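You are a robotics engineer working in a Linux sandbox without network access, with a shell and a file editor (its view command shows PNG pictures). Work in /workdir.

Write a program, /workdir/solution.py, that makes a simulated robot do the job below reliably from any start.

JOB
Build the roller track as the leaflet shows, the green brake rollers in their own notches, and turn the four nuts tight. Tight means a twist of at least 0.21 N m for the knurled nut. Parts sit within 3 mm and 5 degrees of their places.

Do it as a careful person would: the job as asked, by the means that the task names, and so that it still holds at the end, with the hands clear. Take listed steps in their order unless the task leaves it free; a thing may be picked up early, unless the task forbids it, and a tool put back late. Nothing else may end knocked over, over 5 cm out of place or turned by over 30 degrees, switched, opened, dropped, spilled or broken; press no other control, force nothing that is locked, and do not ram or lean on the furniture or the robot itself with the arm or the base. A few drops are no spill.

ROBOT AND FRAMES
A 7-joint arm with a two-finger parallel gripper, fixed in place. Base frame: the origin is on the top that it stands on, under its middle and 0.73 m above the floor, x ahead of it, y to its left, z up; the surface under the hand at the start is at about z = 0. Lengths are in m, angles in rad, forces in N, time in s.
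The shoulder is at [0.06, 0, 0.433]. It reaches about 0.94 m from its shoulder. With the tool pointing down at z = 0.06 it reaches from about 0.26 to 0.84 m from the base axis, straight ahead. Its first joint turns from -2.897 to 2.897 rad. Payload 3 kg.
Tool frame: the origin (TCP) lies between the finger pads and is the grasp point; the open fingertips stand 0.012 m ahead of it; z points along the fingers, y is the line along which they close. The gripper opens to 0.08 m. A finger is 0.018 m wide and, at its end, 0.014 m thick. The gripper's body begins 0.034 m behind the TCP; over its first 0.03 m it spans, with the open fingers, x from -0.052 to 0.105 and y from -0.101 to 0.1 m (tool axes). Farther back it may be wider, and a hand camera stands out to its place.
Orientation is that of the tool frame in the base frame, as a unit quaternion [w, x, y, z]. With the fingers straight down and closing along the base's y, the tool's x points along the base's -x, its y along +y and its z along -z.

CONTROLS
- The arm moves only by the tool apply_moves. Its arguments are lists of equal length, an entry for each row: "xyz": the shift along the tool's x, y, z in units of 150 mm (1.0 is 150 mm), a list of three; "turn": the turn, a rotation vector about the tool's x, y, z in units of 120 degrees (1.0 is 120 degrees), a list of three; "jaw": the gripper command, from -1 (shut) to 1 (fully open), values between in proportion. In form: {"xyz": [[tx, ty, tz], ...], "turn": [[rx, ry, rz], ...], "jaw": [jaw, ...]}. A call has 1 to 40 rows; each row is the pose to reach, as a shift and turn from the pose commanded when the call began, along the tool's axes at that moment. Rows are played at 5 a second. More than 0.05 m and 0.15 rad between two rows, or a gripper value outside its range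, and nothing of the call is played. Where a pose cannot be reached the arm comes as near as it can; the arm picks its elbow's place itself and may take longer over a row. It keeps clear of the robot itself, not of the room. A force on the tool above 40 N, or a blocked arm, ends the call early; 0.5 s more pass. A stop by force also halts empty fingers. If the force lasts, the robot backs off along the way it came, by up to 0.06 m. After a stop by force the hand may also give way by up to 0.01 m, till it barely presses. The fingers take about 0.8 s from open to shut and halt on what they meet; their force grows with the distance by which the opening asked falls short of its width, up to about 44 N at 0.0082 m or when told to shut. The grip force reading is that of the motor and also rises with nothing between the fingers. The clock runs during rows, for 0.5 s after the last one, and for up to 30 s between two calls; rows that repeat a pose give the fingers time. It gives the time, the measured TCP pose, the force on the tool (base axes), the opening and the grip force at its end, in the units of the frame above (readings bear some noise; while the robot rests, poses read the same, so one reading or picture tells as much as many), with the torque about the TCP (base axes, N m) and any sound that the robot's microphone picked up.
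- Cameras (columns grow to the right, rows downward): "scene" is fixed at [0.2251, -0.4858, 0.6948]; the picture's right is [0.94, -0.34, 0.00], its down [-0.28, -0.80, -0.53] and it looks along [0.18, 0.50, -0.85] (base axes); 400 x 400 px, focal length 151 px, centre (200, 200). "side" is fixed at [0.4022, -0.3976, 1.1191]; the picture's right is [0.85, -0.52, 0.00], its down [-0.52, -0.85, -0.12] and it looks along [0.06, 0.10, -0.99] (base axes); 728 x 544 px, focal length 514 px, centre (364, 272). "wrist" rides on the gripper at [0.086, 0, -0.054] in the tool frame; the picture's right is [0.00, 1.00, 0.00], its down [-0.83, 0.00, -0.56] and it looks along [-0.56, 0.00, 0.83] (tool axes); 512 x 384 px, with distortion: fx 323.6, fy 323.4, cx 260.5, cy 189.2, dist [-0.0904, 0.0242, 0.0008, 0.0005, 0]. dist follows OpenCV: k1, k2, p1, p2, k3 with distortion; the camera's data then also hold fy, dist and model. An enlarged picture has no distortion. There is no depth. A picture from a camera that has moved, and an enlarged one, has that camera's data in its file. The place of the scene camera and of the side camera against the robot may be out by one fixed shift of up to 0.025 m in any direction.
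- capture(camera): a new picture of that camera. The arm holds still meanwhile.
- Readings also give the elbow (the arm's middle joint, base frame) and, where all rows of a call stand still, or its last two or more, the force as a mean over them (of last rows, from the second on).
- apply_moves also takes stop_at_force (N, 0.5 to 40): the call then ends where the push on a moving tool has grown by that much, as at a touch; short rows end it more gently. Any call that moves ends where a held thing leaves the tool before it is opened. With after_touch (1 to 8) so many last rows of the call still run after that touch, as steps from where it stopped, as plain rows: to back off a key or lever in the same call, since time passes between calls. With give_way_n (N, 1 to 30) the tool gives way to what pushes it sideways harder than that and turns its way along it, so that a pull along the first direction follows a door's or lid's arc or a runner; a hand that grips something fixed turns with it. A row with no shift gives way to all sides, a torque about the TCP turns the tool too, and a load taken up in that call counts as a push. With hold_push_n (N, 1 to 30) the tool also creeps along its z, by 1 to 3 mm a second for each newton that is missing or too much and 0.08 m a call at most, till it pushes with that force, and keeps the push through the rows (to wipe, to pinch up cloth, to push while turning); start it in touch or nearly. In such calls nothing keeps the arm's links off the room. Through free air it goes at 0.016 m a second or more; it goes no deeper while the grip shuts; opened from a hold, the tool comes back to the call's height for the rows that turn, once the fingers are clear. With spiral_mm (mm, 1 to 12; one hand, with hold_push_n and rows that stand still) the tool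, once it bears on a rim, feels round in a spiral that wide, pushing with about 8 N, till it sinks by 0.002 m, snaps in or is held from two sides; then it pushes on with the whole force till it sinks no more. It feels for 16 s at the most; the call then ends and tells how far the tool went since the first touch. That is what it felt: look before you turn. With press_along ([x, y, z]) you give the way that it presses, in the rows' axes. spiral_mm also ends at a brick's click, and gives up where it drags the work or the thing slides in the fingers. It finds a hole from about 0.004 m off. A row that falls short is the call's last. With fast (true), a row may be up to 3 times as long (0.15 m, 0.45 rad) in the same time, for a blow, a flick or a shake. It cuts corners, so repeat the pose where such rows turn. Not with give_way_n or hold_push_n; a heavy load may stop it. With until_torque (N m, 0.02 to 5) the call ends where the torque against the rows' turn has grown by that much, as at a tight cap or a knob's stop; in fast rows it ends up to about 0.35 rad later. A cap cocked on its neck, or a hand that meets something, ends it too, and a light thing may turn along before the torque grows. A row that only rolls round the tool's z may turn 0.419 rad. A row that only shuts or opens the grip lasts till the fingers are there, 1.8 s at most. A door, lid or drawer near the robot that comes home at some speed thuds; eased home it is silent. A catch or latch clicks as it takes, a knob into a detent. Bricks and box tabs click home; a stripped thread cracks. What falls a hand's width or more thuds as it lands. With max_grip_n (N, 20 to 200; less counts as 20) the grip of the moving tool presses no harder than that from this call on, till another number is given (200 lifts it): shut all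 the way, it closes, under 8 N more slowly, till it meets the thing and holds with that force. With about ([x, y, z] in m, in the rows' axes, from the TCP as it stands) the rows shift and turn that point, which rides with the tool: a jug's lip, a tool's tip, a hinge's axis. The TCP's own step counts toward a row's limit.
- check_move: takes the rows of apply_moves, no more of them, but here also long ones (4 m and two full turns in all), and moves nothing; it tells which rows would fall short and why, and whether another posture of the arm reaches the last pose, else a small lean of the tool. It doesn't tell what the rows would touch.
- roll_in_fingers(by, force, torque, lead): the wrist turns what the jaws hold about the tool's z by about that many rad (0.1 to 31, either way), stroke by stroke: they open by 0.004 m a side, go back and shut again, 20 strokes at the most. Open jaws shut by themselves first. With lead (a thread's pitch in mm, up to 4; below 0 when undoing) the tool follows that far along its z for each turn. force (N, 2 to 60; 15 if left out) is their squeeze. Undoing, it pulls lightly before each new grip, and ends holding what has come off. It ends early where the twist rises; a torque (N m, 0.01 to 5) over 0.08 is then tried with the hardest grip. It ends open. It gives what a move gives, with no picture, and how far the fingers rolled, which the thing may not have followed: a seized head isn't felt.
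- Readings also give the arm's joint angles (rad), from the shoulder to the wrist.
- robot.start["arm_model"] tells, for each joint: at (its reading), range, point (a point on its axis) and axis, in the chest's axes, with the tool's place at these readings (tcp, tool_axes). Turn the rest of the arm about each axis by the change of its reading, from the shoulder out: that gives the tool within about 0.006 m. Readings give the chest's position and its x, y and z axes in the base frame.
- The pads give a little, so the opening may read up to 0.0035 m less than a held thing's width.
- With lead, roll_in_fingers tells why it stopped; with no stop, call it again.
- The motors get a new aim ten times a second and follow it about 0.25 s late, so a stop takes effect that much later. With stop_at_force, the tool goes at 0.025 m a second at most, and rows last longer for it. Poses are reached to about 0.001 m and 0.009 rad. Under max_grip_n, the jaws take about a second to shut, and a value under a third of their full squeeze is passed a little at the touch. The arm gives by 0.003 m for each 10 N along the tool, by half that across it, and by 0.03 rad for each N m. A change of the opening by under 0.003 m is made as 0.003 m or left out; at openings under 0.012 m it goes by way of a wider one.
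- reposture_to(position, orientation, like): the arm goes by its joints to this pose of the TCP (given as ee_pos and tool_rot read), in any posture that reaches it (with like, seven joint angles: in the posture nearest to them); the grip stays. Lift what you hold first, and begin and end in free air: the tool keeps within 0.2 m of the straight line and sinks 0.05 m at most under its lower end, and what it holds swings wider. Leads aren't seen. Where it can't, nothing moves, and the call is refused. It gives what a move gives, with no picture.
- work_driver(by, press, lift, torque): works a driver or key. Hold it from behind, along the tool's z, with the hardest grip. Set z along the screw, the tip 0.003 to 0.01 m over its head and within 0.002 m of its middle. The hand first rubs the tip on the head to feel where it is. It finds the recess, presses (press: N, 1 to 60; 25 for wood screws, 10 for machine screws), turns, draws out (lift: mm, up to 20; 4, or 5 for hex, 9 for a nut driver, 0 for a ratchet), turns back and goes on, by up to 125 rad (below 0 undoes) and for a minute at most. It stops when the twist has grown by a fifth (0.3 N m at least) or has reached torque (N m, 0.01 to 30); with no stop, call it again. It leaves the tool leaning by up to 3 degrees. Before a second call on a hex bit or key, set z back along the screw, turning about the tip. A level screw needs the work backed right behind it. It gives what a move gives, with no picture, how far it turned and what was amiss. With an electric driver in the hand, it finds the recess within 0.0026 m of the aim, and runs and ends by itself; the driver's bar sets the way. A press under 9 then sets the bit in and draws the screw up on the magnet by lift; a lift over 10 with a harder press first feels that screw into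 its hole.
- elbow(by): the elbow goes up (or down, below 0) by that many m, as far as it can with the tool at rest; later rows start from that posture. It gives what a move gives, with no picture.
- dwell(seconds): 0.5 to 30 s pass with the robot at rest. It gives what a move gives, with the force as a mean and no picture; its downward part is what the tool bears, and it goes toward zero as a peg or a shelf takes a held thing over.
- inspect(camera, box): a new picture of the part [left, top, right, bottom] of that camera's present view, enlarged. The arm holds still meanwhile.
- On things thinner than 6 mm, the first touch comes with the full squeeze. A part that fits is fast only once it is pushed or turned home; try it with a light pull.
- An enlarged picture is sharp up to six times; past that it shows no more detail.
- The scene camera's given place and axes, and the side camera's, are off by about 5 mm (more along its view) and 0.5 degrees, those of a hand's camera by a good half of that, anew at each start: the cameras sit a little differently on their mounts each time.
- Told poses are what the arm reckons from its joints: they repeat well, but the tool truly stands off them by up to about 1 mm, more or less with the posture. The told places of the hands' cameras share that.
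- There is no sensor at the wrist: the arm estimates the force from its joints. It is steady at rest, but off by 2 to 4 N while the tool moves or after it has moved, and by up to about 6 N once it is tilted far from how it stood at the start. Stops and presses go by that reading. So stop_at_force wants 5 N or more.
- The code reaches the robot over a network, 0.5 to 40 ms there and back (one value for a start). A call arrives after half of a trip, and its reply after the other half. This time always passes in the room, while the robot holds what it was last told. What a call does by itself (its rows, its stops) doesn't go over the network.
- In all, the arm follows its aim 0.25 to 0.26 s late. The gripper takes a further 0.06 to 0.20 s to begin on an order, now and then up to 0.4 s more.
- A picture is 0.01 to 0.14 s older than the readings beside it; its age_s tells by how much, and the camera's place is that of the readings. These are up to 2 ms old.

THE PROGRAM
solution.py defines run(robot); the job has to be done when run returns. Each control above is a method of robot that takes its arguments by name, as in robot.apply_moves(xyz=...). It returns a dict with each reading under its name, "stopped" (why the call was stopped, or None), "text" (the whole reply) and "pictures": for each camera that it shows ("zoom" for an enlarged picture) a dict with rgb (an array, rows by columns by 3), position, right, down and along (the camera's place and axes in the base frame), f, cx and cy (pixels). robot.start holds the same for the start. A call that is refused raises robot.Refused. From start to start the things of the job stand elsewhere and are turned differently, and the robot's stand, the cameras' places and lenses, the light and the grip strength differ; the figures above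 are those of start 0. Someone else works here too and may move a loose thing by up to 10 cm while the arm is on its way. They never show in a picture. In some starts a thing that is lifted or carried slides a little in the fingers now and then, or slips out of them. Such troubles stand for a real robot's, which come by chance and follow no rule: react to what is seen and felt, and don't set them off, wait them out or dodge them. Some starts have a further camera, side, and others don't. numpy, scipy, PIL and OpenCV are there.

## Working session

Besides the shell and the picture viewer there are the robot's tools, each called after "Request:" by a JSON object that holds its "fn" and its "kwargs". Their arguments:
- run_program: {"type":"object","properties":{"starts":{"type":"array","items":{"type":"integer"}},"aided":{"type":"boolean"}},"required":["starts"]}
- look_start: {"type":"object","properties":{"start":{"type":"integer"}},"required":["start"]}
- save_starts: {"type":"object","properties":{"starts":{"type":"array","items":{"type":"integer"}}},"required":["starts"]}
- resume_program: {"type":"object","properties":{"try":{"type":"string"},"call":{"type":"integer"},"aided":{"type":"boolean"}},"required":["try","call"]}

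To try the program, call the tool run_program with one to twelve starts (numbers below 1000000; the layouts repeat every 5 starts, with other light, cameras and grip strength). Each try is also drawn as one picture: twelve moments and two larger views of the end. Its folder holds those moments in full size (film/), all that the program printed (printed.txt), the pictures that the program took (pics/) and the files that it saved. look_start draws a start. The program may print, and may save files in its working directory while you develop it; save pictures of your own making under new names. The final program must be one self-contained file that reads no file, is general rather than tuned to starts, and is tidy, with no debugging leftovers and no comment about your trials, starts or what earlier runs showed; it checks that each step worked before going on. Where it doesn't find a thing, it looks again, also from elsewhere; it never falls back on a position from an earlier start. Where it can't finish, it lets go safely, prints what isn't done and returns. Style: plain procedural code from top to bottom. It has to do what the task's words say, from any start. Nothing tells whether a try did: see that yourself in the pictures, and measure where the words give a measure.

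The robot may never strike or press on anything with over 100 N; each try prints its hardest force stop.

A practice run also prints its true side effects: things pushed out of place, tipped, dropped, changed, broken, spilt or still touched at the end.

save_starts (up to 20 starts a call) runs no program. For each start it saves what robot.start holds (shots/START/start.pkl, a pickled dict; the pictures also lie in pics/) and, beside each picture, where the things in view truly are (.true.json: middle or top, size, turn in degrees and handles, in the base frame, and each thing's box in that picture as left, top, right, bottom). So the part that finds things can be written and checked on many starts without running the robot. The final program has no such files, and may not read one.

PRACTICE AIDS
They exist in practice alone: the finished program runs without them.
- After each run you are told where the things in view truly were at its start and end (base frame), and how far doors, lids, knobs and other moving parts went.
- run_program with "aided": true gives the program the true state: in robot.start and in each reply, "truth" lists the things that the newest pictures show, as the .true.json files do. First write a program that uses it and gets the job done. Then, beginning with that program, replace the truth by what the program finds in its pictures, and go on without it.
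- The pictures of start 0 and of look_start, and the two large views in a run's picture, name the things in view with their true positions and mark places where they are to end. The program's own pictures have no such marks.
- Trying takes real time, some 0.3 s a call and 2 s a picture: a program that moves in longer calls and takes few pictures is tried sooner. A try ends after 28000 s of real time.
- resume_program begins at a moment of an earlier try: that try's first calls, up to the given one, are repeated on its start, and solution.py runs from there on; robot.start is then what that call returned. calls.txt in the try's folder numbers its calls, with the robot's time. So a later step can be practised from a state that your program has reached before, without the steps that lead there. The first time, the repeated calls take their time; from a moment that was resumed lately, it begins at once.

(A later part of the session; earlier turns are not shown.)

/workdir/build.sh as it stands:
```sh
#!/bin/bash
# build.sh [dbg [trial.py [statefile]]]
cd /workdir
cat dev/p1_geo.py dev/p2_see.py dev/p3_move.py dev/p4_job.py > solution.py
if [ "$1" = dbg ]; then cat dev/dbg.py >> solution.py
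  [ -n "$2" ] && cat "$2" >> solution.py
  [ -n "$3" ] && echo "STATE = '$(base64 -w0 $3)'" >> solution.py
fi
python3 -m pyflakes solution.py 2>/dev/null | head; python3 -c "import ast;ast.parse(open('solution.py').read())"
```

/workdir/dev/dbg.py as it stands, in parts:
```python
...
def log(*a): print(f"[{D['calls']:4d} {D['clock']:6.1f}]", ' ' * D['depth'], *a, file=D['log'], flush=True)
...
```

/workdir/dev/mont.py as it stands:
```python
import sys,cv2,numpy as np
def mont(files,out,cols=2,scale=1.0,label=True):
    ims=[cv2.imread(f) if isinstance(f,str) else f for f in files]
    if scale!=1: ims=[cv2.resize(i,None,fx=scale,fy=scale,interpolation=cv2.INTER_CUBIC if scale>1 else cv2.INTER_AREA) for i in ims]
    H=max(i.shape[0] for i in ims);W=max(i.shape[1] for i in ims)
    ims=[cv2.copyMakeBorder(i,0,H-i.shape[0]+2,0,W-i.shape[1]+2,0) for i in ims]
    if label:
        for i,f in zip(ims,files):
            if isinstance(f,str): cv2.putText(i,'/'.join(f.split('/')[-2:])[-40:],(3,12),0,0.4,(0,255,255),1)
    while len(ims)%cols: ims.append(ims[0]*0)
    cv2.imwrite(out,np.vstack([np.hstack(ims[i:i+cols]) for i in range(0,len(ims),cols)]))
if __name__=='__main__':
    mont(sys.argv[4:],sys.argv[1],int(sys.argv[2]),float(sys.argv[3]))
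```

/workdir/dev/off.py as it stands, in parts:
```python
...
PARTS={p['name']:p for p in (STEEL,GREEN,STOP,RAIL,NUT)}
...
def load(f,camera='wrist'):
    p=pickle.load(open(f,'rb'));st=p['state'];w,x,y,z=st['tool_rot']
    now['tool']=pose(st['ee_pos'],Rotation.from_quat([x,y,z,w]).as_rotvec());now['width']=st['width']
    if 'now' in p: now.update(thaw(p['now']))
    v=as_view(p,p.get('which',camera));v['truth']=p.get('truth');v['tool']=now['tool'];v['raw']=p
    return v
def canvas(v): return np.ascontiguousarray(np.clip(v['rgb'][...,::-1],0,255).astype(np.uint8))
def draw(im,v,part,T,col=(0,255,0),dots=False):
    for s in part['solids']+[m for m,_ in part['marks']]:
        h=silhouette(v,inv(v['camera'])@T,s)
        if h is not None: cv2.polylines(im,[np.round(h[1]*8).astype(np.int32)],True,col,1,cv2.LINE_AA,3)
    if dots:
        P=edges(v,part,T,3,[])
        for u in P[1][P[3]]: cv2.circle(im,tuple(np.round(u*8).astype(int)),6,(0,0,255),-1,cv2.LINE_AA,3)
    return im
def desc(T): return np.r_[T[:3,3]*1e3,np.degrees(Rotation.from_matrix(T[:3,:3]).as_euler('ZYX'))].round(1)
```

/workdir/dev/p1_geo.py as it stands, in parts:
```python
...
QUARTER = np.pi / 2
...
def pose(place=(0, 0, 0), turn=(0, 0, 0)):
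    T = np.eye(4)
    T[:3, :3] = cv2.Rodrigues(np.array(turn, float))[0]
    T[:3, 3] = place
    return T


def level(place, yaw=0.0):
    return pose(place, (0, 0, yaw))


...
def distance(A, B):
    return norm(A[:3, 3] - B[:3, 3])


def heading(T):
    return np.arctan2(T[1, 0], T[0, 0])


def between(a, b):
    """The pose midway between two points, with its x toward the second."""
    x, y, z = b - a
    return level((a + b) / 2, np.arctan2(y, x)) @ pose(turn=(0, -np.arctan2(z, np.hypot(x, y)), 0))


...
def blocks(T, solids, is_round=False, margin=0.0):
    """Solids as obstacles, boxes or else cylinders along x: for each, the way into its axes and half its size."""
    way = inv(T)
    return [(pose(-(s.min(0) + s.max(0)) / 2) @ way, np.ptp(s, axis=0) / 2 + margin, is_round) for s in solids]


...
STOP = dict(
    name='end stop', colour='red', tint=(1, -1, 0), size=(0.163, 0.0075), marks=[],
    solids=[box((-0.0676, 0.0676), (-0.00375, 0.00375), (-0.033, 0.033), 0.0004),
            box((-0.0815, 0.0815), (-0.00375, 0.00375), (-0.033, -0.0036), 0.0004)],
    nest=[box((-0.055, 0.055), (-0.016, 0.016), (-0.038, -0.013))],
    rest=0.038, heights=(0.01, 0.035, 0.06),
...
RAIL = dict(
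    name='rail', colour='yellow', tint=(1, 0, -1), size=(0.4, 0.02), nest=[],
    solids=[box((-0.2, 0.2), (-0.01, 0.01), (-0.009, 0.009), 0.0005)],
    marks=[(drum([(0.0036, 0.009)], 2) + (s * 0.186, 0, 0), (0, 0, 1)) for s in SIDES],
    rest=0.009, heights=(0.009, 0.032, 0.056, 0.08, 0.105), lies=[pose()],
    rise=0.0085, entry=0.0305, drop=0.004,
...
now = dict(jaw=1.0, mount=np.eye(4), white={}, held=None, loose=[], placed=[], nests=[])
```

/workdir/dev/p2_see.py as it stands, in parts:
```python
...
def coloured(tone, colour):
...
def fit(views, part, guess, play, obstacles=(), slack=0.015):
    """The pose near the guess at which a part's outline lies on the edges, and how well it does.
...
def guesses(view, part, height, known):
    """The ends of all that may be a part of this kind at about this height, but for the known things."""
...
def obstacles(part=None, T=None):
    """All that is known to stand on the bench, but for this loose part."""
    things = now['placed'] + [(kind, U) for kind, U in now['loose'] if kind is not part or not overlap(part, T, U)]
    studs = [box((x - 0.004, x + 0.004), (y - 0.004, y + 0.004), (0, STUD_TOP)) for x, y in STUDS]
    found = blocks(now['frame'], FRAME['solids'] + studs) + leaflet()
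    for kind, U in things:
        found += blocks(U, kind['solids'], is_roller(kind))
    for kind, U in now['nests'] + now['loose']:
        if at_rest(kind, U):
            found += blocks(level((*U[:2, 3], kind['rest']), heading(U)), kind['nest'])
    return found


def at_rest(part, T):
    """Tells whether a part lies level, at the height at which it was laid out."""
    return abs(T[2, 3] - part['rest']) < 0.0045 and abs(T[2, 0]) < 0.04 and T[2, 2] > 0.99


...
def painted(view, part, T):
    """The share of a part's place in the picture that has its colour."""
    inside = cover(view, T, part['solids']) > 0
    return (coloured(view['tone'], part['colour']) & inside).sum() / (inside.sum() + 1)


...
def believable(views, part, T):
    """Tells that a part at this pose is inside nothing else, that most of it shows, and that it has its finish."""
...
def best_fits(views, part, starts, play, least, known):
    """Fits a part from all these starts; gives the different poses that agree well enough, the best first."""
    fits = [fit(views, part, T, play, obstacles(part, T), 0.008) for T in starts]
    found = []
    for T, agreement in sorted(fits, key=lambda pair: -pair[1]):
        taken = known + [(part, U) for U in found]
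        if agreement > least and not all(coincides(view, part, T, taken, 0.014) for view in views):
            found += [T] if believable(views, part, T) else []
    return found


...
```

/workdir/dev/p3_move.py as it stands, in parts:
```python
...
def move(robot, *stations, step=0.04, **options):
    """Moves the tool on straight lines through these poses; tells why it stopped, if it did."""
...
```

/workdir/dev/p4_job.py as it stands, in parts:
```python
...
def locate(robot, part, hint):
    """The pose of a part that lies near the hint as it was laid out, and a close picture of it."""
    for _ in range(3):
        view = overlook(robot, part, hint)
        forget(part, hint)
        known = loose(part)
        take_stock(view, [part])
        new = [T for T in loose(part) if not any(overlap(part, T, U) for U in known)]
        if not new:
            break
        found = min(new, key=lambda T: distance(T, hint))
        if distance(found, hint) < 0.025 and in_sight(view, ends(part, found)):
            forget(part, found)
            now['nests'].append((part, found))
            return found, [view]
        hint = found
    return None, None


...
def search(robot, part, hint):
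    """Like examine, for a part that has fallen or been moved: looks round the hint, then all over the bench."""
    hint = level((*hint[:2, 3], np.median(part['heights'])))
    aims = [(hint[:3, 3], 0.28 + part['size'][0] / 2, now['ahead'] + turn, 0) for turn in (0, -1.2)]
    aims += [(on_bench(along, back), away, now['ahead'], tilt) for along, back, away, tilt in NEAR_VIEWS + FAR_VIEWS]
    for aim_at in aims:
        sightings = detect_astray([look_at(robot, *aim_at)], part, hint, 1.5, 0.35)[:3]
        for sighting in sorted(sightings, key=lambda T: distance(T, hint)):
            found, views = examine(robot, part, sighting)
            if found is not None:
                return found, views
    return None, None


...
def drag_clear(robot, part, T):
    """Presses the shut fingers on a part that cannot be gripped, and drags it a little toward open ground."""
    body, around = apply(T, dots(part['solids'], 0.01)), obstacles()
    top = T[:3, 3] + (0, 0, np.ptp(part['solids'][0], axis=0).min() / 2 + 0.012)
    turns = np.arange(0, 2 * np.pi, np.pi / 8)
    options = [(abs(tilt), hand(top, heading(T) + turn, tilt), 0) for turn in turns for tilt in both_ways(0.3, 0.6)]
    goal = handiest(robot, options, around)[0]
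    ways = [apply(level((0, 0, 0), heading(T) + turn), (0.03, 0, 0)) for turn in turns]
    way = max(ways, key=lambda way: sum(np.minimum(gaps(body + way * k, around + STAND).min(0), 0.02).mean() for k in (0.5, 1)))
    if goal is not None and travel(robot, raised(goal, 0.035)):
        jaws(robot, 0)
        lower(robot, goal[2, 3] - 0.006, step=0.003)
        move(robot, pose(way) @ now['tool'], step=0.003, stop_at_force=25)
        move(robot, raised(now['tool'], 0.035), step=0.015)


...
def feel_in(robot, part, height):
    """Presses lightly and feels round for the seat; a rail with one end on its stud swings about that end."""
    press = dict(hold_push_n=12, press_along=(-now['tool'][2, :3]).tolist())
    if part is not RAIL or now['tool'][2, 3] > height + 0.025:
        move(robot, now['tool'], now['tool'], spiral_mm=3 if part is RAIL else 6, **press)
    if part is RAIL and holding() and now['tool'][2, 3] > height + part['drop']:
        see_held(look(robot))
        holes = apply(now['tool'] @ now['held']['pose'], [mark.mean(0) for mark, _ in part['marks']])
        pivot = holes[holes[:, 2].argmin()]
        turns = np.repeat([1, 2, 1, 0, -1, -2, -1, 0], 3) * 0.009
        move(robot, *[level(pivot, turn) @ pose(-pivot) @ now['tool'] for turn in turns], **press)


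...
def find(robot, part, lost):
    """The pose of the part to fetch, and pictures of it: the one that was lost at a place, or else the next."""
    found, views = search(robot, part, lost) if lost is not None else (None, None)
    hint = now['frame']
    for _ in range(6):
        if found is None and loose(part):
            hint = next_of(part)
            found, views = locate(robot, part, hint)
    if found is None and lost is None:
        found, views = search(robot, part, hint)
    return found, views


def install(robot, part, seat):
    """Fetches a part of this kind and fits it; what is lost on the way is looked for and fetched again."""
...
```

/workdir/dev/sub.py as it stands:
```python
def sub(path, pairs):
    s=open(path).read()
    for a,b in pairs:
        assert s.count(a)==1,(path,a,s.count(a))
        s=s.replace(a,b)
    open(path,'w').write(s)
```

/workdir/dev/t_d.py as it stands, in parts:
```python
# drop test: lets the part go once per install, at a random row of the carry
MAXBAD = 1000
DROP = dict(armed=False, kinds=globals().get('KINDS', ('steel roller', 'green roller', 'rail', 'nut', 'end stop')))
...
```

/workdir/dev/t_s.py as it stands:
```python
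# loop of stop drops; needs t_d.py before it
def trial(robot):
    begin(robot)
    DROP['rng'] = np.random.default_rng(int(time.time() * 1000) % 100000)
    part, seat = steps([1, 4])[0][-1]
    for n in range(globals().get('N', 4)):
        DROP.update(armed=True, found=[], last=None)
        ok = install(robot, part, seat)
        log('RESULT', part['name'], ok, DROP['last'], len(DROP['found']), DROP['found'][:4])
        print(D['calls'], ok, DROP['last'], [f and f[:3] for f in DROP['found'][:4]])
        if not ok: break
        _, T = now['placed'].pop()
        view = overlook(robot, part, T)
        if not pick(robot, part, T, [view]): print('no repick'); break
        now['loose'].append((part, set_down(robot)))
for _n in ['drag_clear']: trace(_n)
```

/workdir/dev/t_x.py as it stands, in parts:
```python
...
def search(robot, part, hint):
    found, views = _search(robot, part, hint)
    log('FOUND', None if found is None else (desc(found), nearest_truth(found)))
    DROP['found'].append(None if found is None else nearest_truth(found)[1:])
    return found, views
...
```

View /workdir/runs/044_start1/film.png

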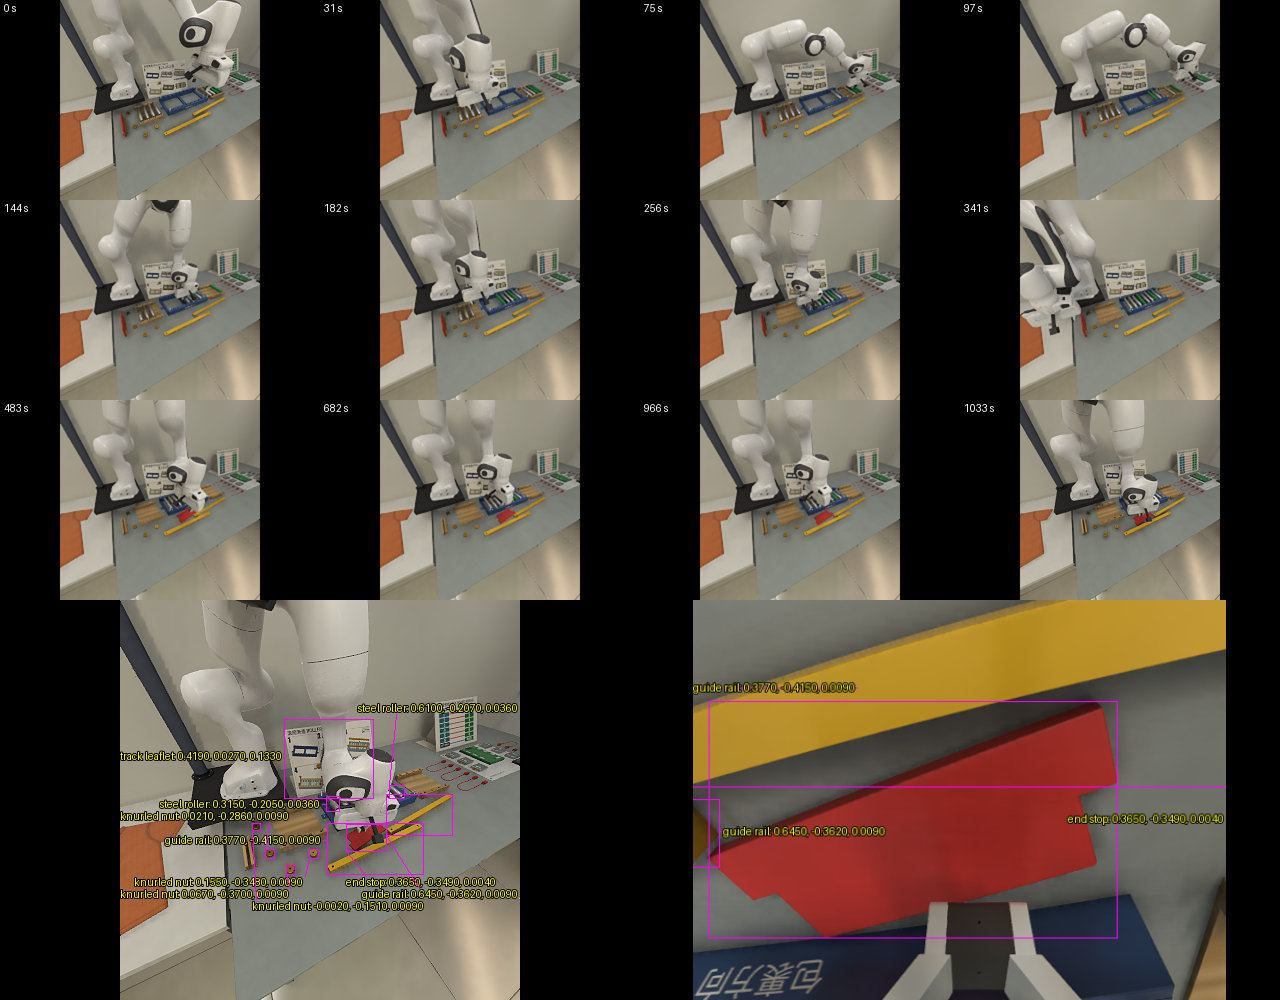

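```bash
cd /workdir; ./lg 044 0 88 170 | grep -v "view " | grep -v "detect_astray" | sed -e 's/ q \[.*\]//' | head -130
```

```text
[ 0 0.0] install (,end stop,[163.7,0.0,49.0,90.0,0.0,0.0])
[ 0 0.0] locate (,end stop,[1066.2,-337.6,38.0,2.2,0.0,-1.8])
[ 1 263.7] . apply 18 [824.7,-199.1,165.8,1.9,0.1,0.0] w 0.0794 F [-0.7,0.0,-0.3] 
[ 2 263.7] stock (view1,(end stop)) end s [-46,-249,38,90]
[ 2 263.7] <- locate (None,None)
[ 2 263.7] locate (,end stop,[-45.9,-248.8,37.9,90.5,-0.0,1.4])
[ 3 269.4] . apply 25 [43.3,-310.4,160.0,90.5,0.1,-0.2] w 0.0794 F [1.1,0.0,0.2] 
[ 4 269.4] stock (view2,(end stop)) 
[ 4 269.4] <- locate (None,None)
[ 4 269.4] search (,end stop,[-45.9,-248.8,37.9,90.5,-0.0,1.4])
[ 5 271.4] . apply 7 [-46.3,-366.7,280.0,90.2,-0.0,0.2] w 0.0794 F [0.7,0.6,-0.5] 
[ 6 271.4] examine (,end stop,[-45.3,-246.9,30.5,90.1,-7.9,0.5])
[ 7 275.4] . apply 7 [25.4,-305.0,156.5,90.0,-0.1,-0.1] w 0.0794 F [0.2,-0.4,0.6] 
[ 9 276.9] . apply 5 [-45.3,-287.1,156.1,90.0,-0.1,-0.1] w 0.0794 F [2.1,-1.2,0.0] 
[ 11 278.5] . apply 5 [-116.8,-287.7,156.8,90.1,-0.1,-0.1] w 0.0794 F [0.0,0.2,0.6] 
[ 12 278.5] <- examine ([-44.8,-249.7,37.7,90.0,-0.1,-0.0],(view4,view5,view6))
[ 12 278.5] <- search ([-44.8,-249.7,37.7,90.0,-0.1,-0.0],(view4,view5,view6))
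[ 12 278.5] FOUND ([-44.8,-249.7,37.7,90.0,-0.1,-0.0],('end s',[-45,-250,38],0,0,[0,0,0]))
[ 12 278.5] pick (,end stop,[-44.8,-249.7,37.7,90.0,-0.1,-0.0],(view4,view5,view6))
[ 13 278.5] handiest [-44.8,-249.8,63.7,90.0,-0.1,-0.0] 0.0195
[ 14 300.3] . apply 5 [-45.1,-249.7,98.0,90.1,0.0,-0.2] w 0.0794 F [0.4,-0.7,2.1] 
[ 15 300.3] fit ((view7),end stop,[-44.8,-249.7,38.0,90.0,0.0,0.0]) -> ([-44.6,-250.3,38.0,90.0,0.0,-0.3],0.9114)
[ 16 301.7] . apply 1 [-45.3,-249.9,98.1,90.1,0.0,-0.2] w 0.0198 F [0.4,-0.6,2.2]
[ 17 302.5] . apply 1 [-44.4,-250.3,94.4,90.1,-0.1,-0.1] w 0.0198 F [-0.4,-0.7,1.3]
[ 18 304.6] . apply 8 s9 [-45.0,-250.6,64.0,90.1,-0.1,-0.1] w 0.0198 F [0.6,-0.8,2.2] 
[ 19 305.5] . apply 1 [-45.0,-250.6,64.0,90.1,0.0,-0.2] w 0.0077 F [0.2,-1.0,2.0]
[ 20 306.4] . apply 2 [-44.4,-250.3,96.5,90.1,-0.1,-0.1] w 0.0077 F [-0.4,0.2,-1.3]
[ 20 306.4] <- pick True
[ 20 306.4] insert (,[163.7,0.0,49.0,90.0,0.0,0.0])
[ 21 307.5] . apply 2 [-58.0,-280.5,154.0,90.1,-0.1,-0.1] w 0.0178 F [-0.6,0.2,-0.8]
[ 22 308.9] . apply 3 [-58.0,-280.5,153.9,90.0,0.2,0.1] w 0.0 F [0.1,-0.2,-1.1]
[ 22 308.9] TESTDROP 0 [-53.6,-272.5,125.2,-89.9,0.1,-179.9]
[ 22 308.9] <- insert False
[ 23 310.4] . apply 1 [-58.1,-280.5,153.9,90.0,0.2,0.1] w 0.0801 F [0.1,-0.2,-1.1]
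[ 23 310.4] search (,end stop,[-58.0,-280.4,127.9,90.0,0.2,0.1])
[ 24 312.3] . apply 7 [-58.3,-398.1,280.3,90.0,0.0,-0.2] w 0.0801 F [0.2,1.5,0.1] 
[ 25 312.3] examine (,end stop,[-43.0,-245.8,25.9,89.6,-7.5,-1.3])
[ 26 316.4] . apply 8 [26.9,-304.1,151.1,89.4,-0.2,0.0] w 0.0801 F [0.1,-0.2,1.9] 
[ 28 318.0] . apply 5 [-44.0,-286.3,152.2,89.7,-0.0,-0.2] w 0.0801 F [1.1,-0.4,0.3] 
[ 30 319.6] . apply 5 [-115.0,-286.4,152.2,89.7,-0.0,-0.2] w 0.0801 F [0.4,-0.3,1.0] 
[ 31 319.6] <- examine ([-44.1,-252.2,37.7,89.8,-0.0,-0.1],(view9,view10,view11))
[ 31 319.6] <- search ([-44.1,-252.2,37.7,89.8,-0.0,-0.1],(view9,view10,view11))
[ 31 319.6] FOUND ([-44.1,-252.2,37.7,89.8,-0.0,-0.1],('end s',[-45,-253,38],0,0,[-1,-1,0]))
[ 31 319.6] pick (,end stop,[-44.1,-252.2,37.7,89.8,-0.0,-0.1],(view9,view10,view11))
[ 32 319.6] handiest [-44.2,-252.2,63.7,89.8,-0.0,-0.1] 0.0195
[ 33 342.3] . apply 5 [-44.7,-252.5,97.8,89.5,-0.0,-0.2] w 0.0801 F [0.1,-0.2,1.2] 
[ 34 342.3] fit ((view12),end stop,[-44.1,-252.2,38.0,89.8,0.0,0.0]) -> ([-44.0,-252.6,38.0,89.8,-0.0,-0.5],0.9861)
[ 35 343.7] . apply 1 [-44.6,-252.7,97.9,89.7,-0.0,-0.2] w 0.0198 F [0.0,-0.3,1.3]
[ 36 344.5] . apply 1 [-43.5,-252.5,94.0,89.7,-0.0,-0.2] w 0.0198 F [-0.1,-0.7,1.5]
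[ 37 345.2] . apply 1 [-44.9,-251.8,94.2,89.7,0.2,-0.6] w 0.0198 F [0.2,0.3,0.8]
[ 38 345.9] . apply 1 [-45.2,-253.2,93.9,89.6,-0.3,-0.8] w 0.0198 F [-0.1,0.3,1.4]
[ 39 346.6] . apply 1 [-44.2,-252.5,94.2,89.6,0.2,-0.6] w 0.0198 F [0.0,0.0,0.6]
[ 40 348.8] . apply 8 s9 [-43.8,-252.7,64.2,89.6,-0.1,-0.2] w 0.0198 F [0.0,0.3,1.2] 
[ 41 349.7] . apply 1 [-44.1,-252.8,64.2,90.2,-0.1,-0.1] w 0.0077 F [-0.5,0.1,3.5]
[ 42 350.6] . apply 2 [-44.4,-252.5,95.9,90.2,-0.1,-0.1] w 0.0077 F [0.4,-0.5,-1.0]
[ 42 350.6] <- pick True
[ 42 350.6] insert (,[163.7,0.0,49.0,90.0,0.0,0.0])
[ 43 356.5] . apply 26 [638.7,-207.3,155.8,90.0,0.0,-0.3] w 0.0077 F [-1.3,0.2,0.0] 
[ 44 356.5] truth held end stop minus belief [0.2,-0.8,0.4] yaw 0.0 tilt 0
[ 44 356.5] held [638.8,-207.2,129.6,90.0,0.1,-0.3] in [0.1,0.0,-26.2,0.0,0.1,0.0]
[ 44 356.5] fit ((view13),frame,[475.2,-205.0,0.0,0.0,0.0,0.0]) -> ([475.3,-204.7,0.0,0.0,0.0,0.0],0.9456)
[ 44 356.5] <- aim [639.0,-204.9,75.2,-90.0,0.1,180.0]
[ 45 359.3] . apply 10 s15 [639.3,-205.5,110.0,90.0,-0.2,0.1] w 0.0077 F [0.4,-0.5,-0.6] 
[ 46 360.0] . apply 1 [638.3,-205.1,108.3,90.0,-0.2,0.1] w 0.0077 F [-0.1,-0.2,-0.1]
[ 47 360.8] . apply 1 [640.0,-204.4,109.1,90.0,-0.2,0.1] w 0.0077 F [-0.4,-1.1,-0.9]
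[ 48 361.5] . apply 1 [638.3,-204.9,110.0,90.0,-0.2,0.1] w 0.0077 F [0.4,-0.4,-1.1]
[ 49 370.2] . apply 40 s9 [639.2,-205.6,73.8,90.0,-0.1,0.1] w 0.0077 F [-0.3,-0.2,1.6] stopped in row 40: TOUCH
[ 49 370.2] <- insert True
[ 50 371.1] . apply 1 [638.4,-205.2,73.8,90.0,-0.2,0.1] w 0.0167 F [-0.2,-0.2,0.6]
[ 51 372.0] . apply 2 [638.8,-205.4,103.7,90.2,-0.1,0.1] w 0.0167 F [0.2,-0.2,0.4]
[ 52 373.3] . apply 1 [638.8,-205.3,103.5,90.0,-0.1,0.1] w 0.0801 F [0.1,-0.2,0.4]
[ 52 373.3] sits_right (,end stop,[163.7,0.0,49.0,90.0,0.0,0.0])
[ 53 375.1] . apply 6 [548.5,-245.8,175.2,90.0,-0.1,0.1] w 0.0801 F [0.6,0.4,0.7] 
[ 54 375.1] fit ((view14),end stop,[638.9,-205.0,49.0,90.0,0.0,0.0]) -> ([638.9,-204.9,47.7,90.1,-0.3,-0.0],0.9902)
[ 54 375.1] <- sits_right True
[ 54 375.1] <- install True
[ 54 375.1] RESULT end stop True (22,[-53,-272,125]) 2 [([-45,-250,38],0,0,[0,0,0]),([-45,-253,38],0,0,[-1,-1,0])]
[ 55 376.2] . apply 3 [549.3,-244.6,174.9,90.0,-0.1,0.1] w 0.0801 F [0.4,0.3,0.8]
[ 56 376.2] pick (,end stop,[638.9,-205.0,49.0,90.0,0.0,0.0],(view15))
[ 57 376.2] handiest [638.9,-205.0,75.0,90.0,0.0,0.0] 0.0195
[ 58 378.1] . apply 6 [639.1,-205.3,110.3,90.0,-0.1,-0.1] w 0.0801 F [-0.2,-0.5,1.0] 
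[ 59 378.1] fit ((view15,view16),end stop,[638.9,-205.0,49.0,90.0,0.0,0.0]) -> ([639.4,-204.9,47.4,89.8,-0.1,-0.8],0.9771)
[ 60 379.6] . apply 1 [639.1,-205.7,110.1,90.0,0.0,-0.2] w 0.0198 F [-0.2,-0.6,0.7]
[ 61 380.3] . apply 1 [638.5,-204.2,104.5,90.0,0.2,-0.6] w 0.0198 F [0.4,-0.9,-0.1]
[ 62 381.0] . apply 1 [638.0,-205.6,102.4,90.0,-0.3,-0.8] w 0.0198 F [-0.5,0.0,0.4]
[ 63 381.7] . apply 1 [639.2,-205.0,103.8,90.0,-0.3,-0.8] w 0.0198 F [-0.6,-0.4,0.0]
[ 64 383.9] . apply 8 s9 [639.2,-205.6,73.3,89.6,-0.0,-0.6] w 0.0198 F [-0.4,-0.2,0.5] 
[ 65 385.0] . apply 1 [639.0,-205.5,73.1,89.7,-0.0,-0.6] w 0.0077 F [-1.1,0.1,0.6]
[ 66 385.9] . apply 2 [638.4,-205.2,104.8,89.6,-0.0,-0.6] w 0.0077 F [-1.0,-0.3,-0.7]
[ 66 385.9] <- pick True
[ 66 385.9] set_down ()
[ 67 385.9] handiest [318.5,-465.9,58.7,1.4,0.1,0.0] 0.019700000000000002
[ 68 390.0] . apply 16 [319.0,-466.8,99.0,1.6,0.2,-0.3] w 0.0077 F [-0.1,-0.6,-0.9] 
[ 69 390.7] . apply 1 [319.2,-465.7,98.3,1.5,-0.0,0.1] w 0.0077 F [0.5,-1.1,-0.2]
[ 70 391.4] . apply 1 [317.7,-466.0,99.1,1.5,-0.0,0.1] w 0.0077 F [0.9,-0.3,-0.5]
[ 71 392.1] . apply 1 [318.9,-465.6,98.7,1.6,-0.0,0.1] w 0.0077 F [0.5,0.1,-0.1]
[ 72 397.1] . apply 22 s9 [318.8,-466.1,58.3,1.6,-0.0,0.1] w 0.0077 F [-1.5,0.6,6.1] 
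[ 73 398.4] . apply 1 [318.7,-466.1,58.2,1.6,-0.0,0.1] w 0.0167 F [-1.1,-0.2,1.0]
[ 74 399.5] . apply 3 [318.6,-465.7,85.3,1.6,-0.0,0.1] w 0.0167 F [1.3,1.5,0.8]
[ 75 400.9] . apply 1 [318.4,-465.9,85.4,1.6,-0.0,0.1] w 0.0801 F [1.4,1.5,0.8]
[ 75 400.9] <- set_down [319.4,-466.0,32.6,1.6,-0.1,0.1]
[ 75 400.9] install (,end stop,[163.7,0.0,49.0,90.0,0.0,0.0])
[ 75 400.9] locate (,end stop,[319.4,-466.0,32.6,1.6,-0.1,0.1])
[ 76 402.6] . apply 6 [276.8,-377.3,158.8,1.6,-0.1,-0.0] w 0.0801 F [0.6,-0.4,1.1] 
[ 77 402.6] stock (view17,(end stop)) end s [318,-464,37,2]
[ 77 402.6] <- locate ([317.5,-463.8,37.0,1.6,-0.2,-0.9],(view17))
[ 77 402.6] pick (,end stop,[317.5,-463.8,37.0,1.6,-0.2,-0.9],(view17))
[ 78 402.6] handiest [317.5,-463.4,63.0,1.6,-0.2,-0.9] 0.0195
[ 79 404.4] . apply 6 [317.2,-463.1,97.2,1.6,-0.2,-0.6] w 0.0801 F [0.6,0.1,1.9] 
[ 80 404.4] fit ((view18),end stop,[317.5,-463.8,38.0,1.6,0.0,0.0]) -> ([317.9,-466.2,38.0,1.6,0.0,-0.0],0.9122)
[ 81 405.9] . apply 1 [317.3,-463.0,97.3,1.6,-0.2,-0.7] w 0.0198 F [0.6,0.0,1.9]
[ 82 406.6] . apply 1 [317.4,-465.2,94.3,1.6,0.0,0.0] w 0.0198 F [0.2,0.5,2.4]
[ 83 407.3] . apply 1 [317.9,-466.6,94.4,1.6,0.0,0.0] w 0.0198 F [0.2,1.0,1.5]
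[ 84 409.4] . apply 8 s9 [318.3,-466.4,63.4,1.6,0.0,0.0] w 0.0198 F [0.9,0.1,1.2] 
[ 85 410.6] . apply 1 [318.3,-466.4,63.5,1.6,0.0,0.0] w 0.0077 F [1.0,-0.1,1.2]
[ 86 411.5] . apply 2 [317.9,-465.9,95.5,1.7,0.1,0.0] w 0.0077 F [0.9,-1.2,-0.9]
[ 86 411.5] <- pick True
[ 86 411.5] insert (,[163.7,0.0,49.0,90.0,0.0,0.0])
[ 87 413.6] . apply 8 [479.5,-336.1,154.4,45.6,0.2,-0.3] w 0.0176 F [-0.5,-0.2,1.2] 
[ 88 414.9] . apply 3 [479.0,-336.6,154.4,45.6,0.1,-0.5] w 0.0 F [-0.1,0.1,0.9]
[ 88 414.9] TESTDROP 6 [451.6,-357.0,154.0,-141.5,-0.1,180.0]
[ 88 414.9] <- insert False
```

```bash
cd /workdir/dev; cat > o24.py <<'EOF'
from off import *
v=load('/workdir/runs/044_start1/v002.pkl')
T=level((-.045,-.25,.038),QUARTER)
now['loose']=[(k,U) for k,U in now['loose'] if k is not STOP]
print(painted(v,STOP,T), [g for g in guesses(v,STOP,.038,now['placed'])])
for g in guesses(v,STOP,.038,now['placed']):
    U,a=fit([v],STOP,between(*g),STOP['play'],obstacles(STOP,between(*g)),.008); print(desc(between(*g)),desc(U),a,painted(v,STOP,U),believable([v],STOP,U))
im=canvas(v);draw(im,v,STOP,T);m=canvas(v);m[coloured(v['tone'],'red')]=(255,255,0)
mont([im,m],'/workdir/v/a.png',2,1.0)
EOF
python3 o24.py
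```

```text
0.8290769966523195 [array([[-0.0486, -0.3401,  0.038 ],
       [-0.0508, -0.1334,  0.038 ]])]
[ -49.7 -236.8   38.    90.6    0.     0. ] [ -48.2 -243.3   37.2   90.1    0.     4.9] 0.49004329004329006 0.9091620111731844 True
```

View /workdir/v/a.png

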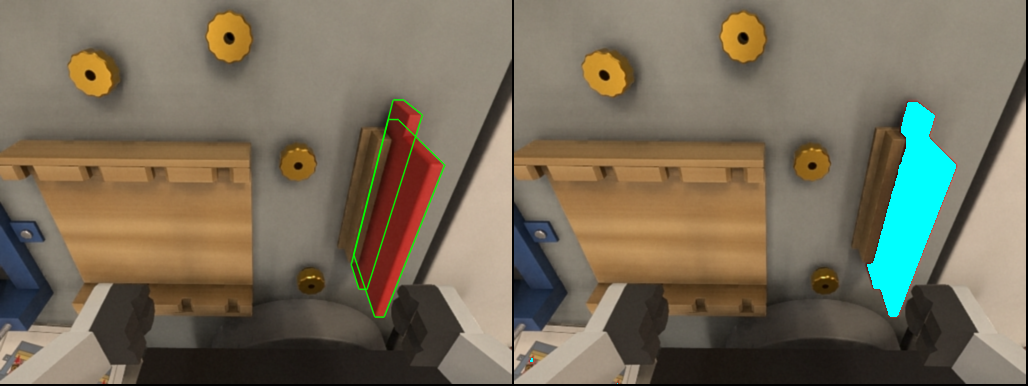

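```bash
cd /workdir/dev; cat > o25.py <<'EOF'
from off import *
import re
views=[]
for d in sorted(glob.glob('/workdir/runs/04[0-4]*'))+sorted(glob.glob('/workdir/runs/03[0-9]*')):
    try: L=open(d+'/log.txt').read().split('\n')
    except FileNotFoundError: continue
    arm=False
    for l in L:
        if 'locate (, end stop, [-' in l: arm=True
        m=re.search(r'view (\d+) wrist',l)
        if m and arm: views.append(f'{d}/v{int(m.group(1)):03d}.pkl'); arm=False
print(len(views))
for f in views:
    try: v=load(f)
    except Exception as e: continue
    now['loose']=[(k,U) for k,U in now['loose'] if k is not STOP]
    now['nests']=[(k,U) for k,U in now.get('nests',[]) if k is not STOP]
    out=[]
    for g in guesses(v,STOP,.038,now['placed']):
        G=between(*g)
        if abs(G[0,3]+.045)>.05: continue
        ob=obstacles(STOP,G)
        for name,o,sl in (('old',ob,.008),('nest',ob+blocks(G,STOP['nest']),.008),('15',ob,.015),('nest15',ob+blocks(G,STOP['nest']),.015)):
            U,a=fit([v],STOP,G,STOP['play'],o,sl); out.append(f"{name} {desc(U)[0]:.0f},{desc(U)[1]:.0f} {a:.2f}")
        U,a=fit([v],STOP,G,STOP['play'],ob,.008);U,a=fit([v],STOP,U,STOP['play'],ob,.008); out.append(f"twice {desc(U)[0]:.0f},{desc(U)[1]:.0f} {a:.2f}")
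        print(f[14:25],desc(G)[:2],' | '.join(out))
EOF
python3 o25.py
```

```text
12
041_start2/ [ -50.1 -236.9] old -48,-247 0.62 | nest -46,-249 0.94 | 15 -48,-247 0.57 | nest15 -46,-249 0.94 | twice -49,-247 0.60
042_start2/ [ -50.1 -236.1] old -48,-247 0.59 | nest -46,-249 0.94 | 15 -48,-247 0.60 | nest15 -46,-249 0.94 | twice -49,-246 0.61
042_start3/ [ -49.9 -237.5] old -48,-247 0.58 | nest -45,-249 0.94 | 15 -48,-248 0.58 | nest15 -45,-249 0.94 | twice -48,-248 0.60
042_start4/ [ -49.6 -236.8] old -48,-247 0.62 | nest -45,-249 0.94 | 15 -48,-247 0.59 | nest15 -45,-249 0.94 | twice -48,-247 0.58
044_start1/ [ -49.7 -236.8] old -48,-243 0.49 | nest -46,-246 0.55 | 15 -48,-248 0.58 | nest15 -45,-250 0.94 | twice -48,-248 0.56
030_start21 [ -40.8 -238. ] old -44,-249 0.98 | nest -44,-249 1.00 | 15 -44,-249 0.98 | nest15 -44,-249 1.00 | twice -44,-249 0.99
030_start22 [ -41.1 -239.3] old -45,-250 0.92 | nest -45,-250 0.98 | 15 -45,-250 0.91 | nest15 -45,-250 1.00 | twice -45,-250 0.93
030_start25 [ -41.6 -238.4] old -45,-249 0.89 | nest -45,-250 0.99 | 15 -45,-249 0.88 | nest15 -45,-250 0.99 | twice -45,-249 0.89
030_start26 [ -41.1 -237.8] old -44,-249 0.86 | nest -44,-249 1.00 | 15 -44,-249 0.87 | nest15 -44,-249 1.00 | twice -44,-249 0.87
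030_start27 [ -41.3 -239. ] old -44,-250 0.98 | nest -45,-250 1.00 | 15 -44,-250 0.98 | nest15 -45,-250 0.99 | twice -44,-250 0.97
033_start29 [ -49.8 -237.9] old -48,-248 0.62 | nest -45,-250 0.95 | 15 -48,-248 0.62 | nest15 -45,-250 0.95 | twice -49,-248 0.62
033_start34 [ -50.  -238.9] old -48,-249 0.62 | nest -45,-250 0.96 | 15 -48,-249 0.60 | nest15 -45,-250 0.96 | twice -49,-248 0.59
```

```bash
cd /workdir/dev; cat > e.py <<'EOF'
from sub import sub
sub('p2_see.py', [
('''    for kind, U in now['nests'] + now['loose']:
        if at_rest(kind, U):
            found += blocks(level((*U[:2, 3], kind['rest']), heading(U)), kind['nest'])
    return found
''', '''    for kind, U in now['nests'] + now['loose'] + [(part, T)] * (part is STOP):
        if at_rest(kind, U):
            found += blocks(level((*U[:2, 3], kind['rest']), heading(U)), kind['nest'])
    return found
'''),
])
EOF
cat > o26.py <<'EOF'
from off import *
import re
views=[]
for d in sorted(glob.glob('/workdir/runs/04[0-4]*'))+sorted(glob.glob('/workdir/runs/033*')):
    L=open(d+'/log.txt').read().split('\n')
    arm=None
    for l in L:
        m=re.search(r'locate \(, (\w+ roller)',l)
        if m: arm=m.group(1)
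        m=re.search(r'view (\d+) wrist',l)
        if m and arm: views.append((f'{d}/v{int(m.group(1)):03d}.pkl',arm)); arm=None
print(len(views))
X=np.array([.075,.121,.167,.213,.737,.783,.829,.875])
res={}
for f,name in views[::2]:
    v=load(f); part=PARTS[name]
    now['loose']=[]; now['nests']=[]
    for g in guesses(v,part,.026,now['placed'])[:3]:
        G=between(*g)
        if np.abs(G[0,3]-X).min()>.006 or abs(G[1,3]+.208)>.02: continue
        ob=obstacles(part,G)
        for k,o,sl in (('old',ob,.008),('nest',ob+blocks(G,part['nest']),.008),('nest12',ob+blocks(G,part['nest']),.012)):
            U,a=fit([v],part,G,part['play'],o,sl); res.setdefault(k,[]).append((a,np.abs(U[0,3]-X).min()*1e3,abs(U[1,3]+.208)*1e3))
for k,r in res.items(): print(k,len(r),'\n',np.percentile(r,[2,10,50,90,98],axis=0).round(2).T)
EOF
python3 o26.py
```

```text
113
old 98 
 [[0.62 0.65 0.71 0.79 0.83]
 [0.01 0.1  0.37 0.93 2.01]
 [0.01 0.06 0.44 1.2  3.33]]
nest 98 
 [[0.62 0.7  0.86 0.95 1.  ]
 [0.03 0.07 0.36 0.81 1.7 ]
 [0.02 0.1  0.5  1.22 2.48]]
nest12 98 
 [[0.62 0.69 0.86 0.95 1.  ]
 [0.04 0.08 0.34 0.85 1.72]
 [0.02 0.1  0.49 1.45 2.56]]
```

```bash
cd /workdir/dev; cat > e.py <<'EOF'
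from sub import sub
sub('p2_see.py', [
('''    for kind, U in now['nests'] + now['loose']:
        if at_rest(kind, U):
            found += blocks(level((*U[:2, 3], kind['rest']), heading(U)), kind['nest'])
    return found
''', '''    for kind, U in now['nests'] + now['loose']:
        found += nest_round(kind, U)
    return found


def nest_round(part, T):
    return blocks(level((*T[:2, 3], part['rest']), heading(T)), part['nest']) if at_rest(part, T) else []
'''),
('''    fits = [fit(views, part, T, play, obstacles(part, T), 0.008) for T in starts]
''', '''    slack = 0.015 if part is STOP else 0.008
    fits = [fit(views, part, T, play, obstacles(part, T) + nest_round(part, T), slack) for T in starts]
'''),
])
sub('p4_job.py', [
('''            now['nests'].append((part, found))
            return found, [view]''', '''            return found, [view]'''),
('''        found, views = search(robot, part, hint)
    return found, views
''', '''        found, views = search(robot, part, hint)
    if found is not None and (lost is None or distance(found, lost) > 0.03) and at_rest(part, found):
        now['nests'].append((part, found))
    return found, views
'''),
('''        move(robot, pose(way) @ now['tool'], step=0.003, stop_at_force=25)
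''', '''        move(robot, *[now['tool']] * 4, pose(way) @ now['tool'], step=0.003, **pressing_down(8))
'''),
('''    press = dict(hold_push_n=12, press_along=(-now['tool'][2, :3]).tolist())
    if part is not RAIL or''', '''    if part is not RAIL or'''),
('''6, **press)''', '''6, **pressing_down(12))'''),
('''for turn in turns], **press)''', '''for turn in turns], **pressing_down(12))'''),
])
s=open('p3_move.py').read()
s=s.rstrip('\n')+'''


def pressing_down(force):
    return dict(hold_push_n=force, press_along=(-now['tool'][2, :3]).tolist())
'''
open('p3_move.py','w').write(s)
EOF
python3 e.py; cd ..; sed -i 's/    if found is not None and (lost is None or distance(found, lost) > 0.03) and at_rest(part, found):/    if found is not None and lost is None and at_rest(part, found):/' dev/p4_job.py; sed -n '/^def find(/,/^def install/p' dev/p4_job.py;  (echo "N=4; MAXBAD=8"; sed 's/^MAXBAD = 1000//' dev/t_d.py; cat dev/t_s.py) > dev/t_x.py; ./build.sh dbg dev/t_x.py runs/042_start1/s0235.state
```

```text
def find(robot, part, lost):
    """The pose of the part to fetch, and pictures of it: the one that was lost at a place, or else the next."""
    found, views = search(robot, part, lost) if lost is not None else (None, None)
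    hint = now['frame']
    for _ in range(6):
        if found is None and loose(part):
            hint = next_of(part)
            found, views = locate(robot, part, hint)
    if found is None and lost is None:
        found, views = search(robot, part, hint)
    if found is not None and lost is None and at_rest(part, found):
        now['nests'].append((part, found))
    return found, views


def install(robot, part, seat):
```

```bash
cd /workdir/dev; cat > e.py <<'EOF'
from sub import sub
sub('p4_job.py', [
('''    hint = now['frame']
    for _ in range(6):''', '''    if found is not None:
        return found, views
    hint = now['frame']
    for _ in range(6):'''),
('''found is not None and lost is None and at_rest''', '''found is not None and at_rest'''),
])
EOF
python3 e.py; cd ..; ./build.sh dbg dev/t_x.py runs/042_start1/s0235.state
```

```text
(no output)
```

Request:
{"fn": "resume_program", "kwargs": {"try": "042_start1", "call": 235, "aided": true}}

```text
start 1: the program ran to its end; ended at 1096 s after 358 calls; force stops 0; side effects: none; picture: runs/045_start1/film.png
truly, at the start (base frame, m): steel roller middle [0.213, -0.208, 0.026], turned 0.0 degrees; steel roller middle [0.783, -0.208, 0.026], turned 0.0 degrees; steel roller middle [0.121, -0.208, 0.026], turned 0.0 degrees; green brake roller middle [0.829, -0.208, 0.026], turned 0.0 degrees; steel roller middle [0.737, -0.208, 0.026], turned 0.0 degrees; steel roller middle [0.075, -0.208, 0.026], turned 0.0 degrees; green brake roller middle [0.875, -0.208, 0.026], turned 0.0 degrees; steel roller middle [0.167, -0.208, 0.026], turned 0.0 degrees; end stop middle [-0.045, -0.25, 0.038], turned 0.0 degrees; guide rail middle [0.377, -0.415, 0.009], turned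 1.0 degrees; guide rail middle [0.644, -0.357, 0.009], turned 5.0 degrees; knurled nut middle [0.155, -0.348, 0.009], turned -115.0 degrees; knurled nut middle [0.067, -0.37, 0.009], turned -63.0 degrees; knurled nut middle [0.021, -0.286, 0.009], turned -83.0 degrees; knurled nut middle [-0.002, -0.151, 0.009], turned -66.0 degrees; track leaflet middle [0.419, 0.027, 0.133], turned -5.0 degrees
truly, at the end (base frame, m): steel roller middle [0.483, -0.205, 0.036], turned 0.0 degrees; steel roller middle [0.525, -0.204, 0.036], turned 0.0 degrees; steel roller middle [0.357, -0.203, 0.037], turned 0.0 degrees; green brake roller middle [0.568, -0.206, 0.036], turned 0.0 degrees; steel roller middle [0.61, -0.207, 0.036], turned 0.0 degrees; steel roller middle [0.315, -0.204, 0.036], turned 0.0 degrees; green brake roller middle [0.441, -0.206, 0.036], turned 0.0 degrees; steel roller middle [0.399, -0.204, 0.037], turned 0.0 degrees; end stop middle [0.114, -0.385, 0.018], turned 104.0 degrees; guide rail middle [0.377, -0.415, 0.009], turned 1.0 degrees; guide rail middle [0.644, -0.357, 0.009], turned 5.0 degrees; knurled nut middle [0.155, -0.349, 0.009], turned -115.0 degrees; knurled nut middle [0.068, -0.37, 0.009], turned -67.0 degrees; knurled nut middle [0.021, -0.286, 0.009], turned -83.0 degrees; knurled nut middle [-0.002, -0.151, 0.009], turned -66.0 degrees
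44 True (15, [365, -223, 154]) [([349, -213, 53], 0, 45)]
159 DROP end stop [0.0926, -0.3461, 0.0669]
358 False (74, [36, -304, 154]) [([90, -345, 27], 90, 91), ([91, -348, 26], 90, 91), ([98, -350, 26], 91, 90), ([99, -353, 26], 91, 91)]
clock 1095.6 calls 358 views 69 real 1155 j5 (2.314, 157)
```

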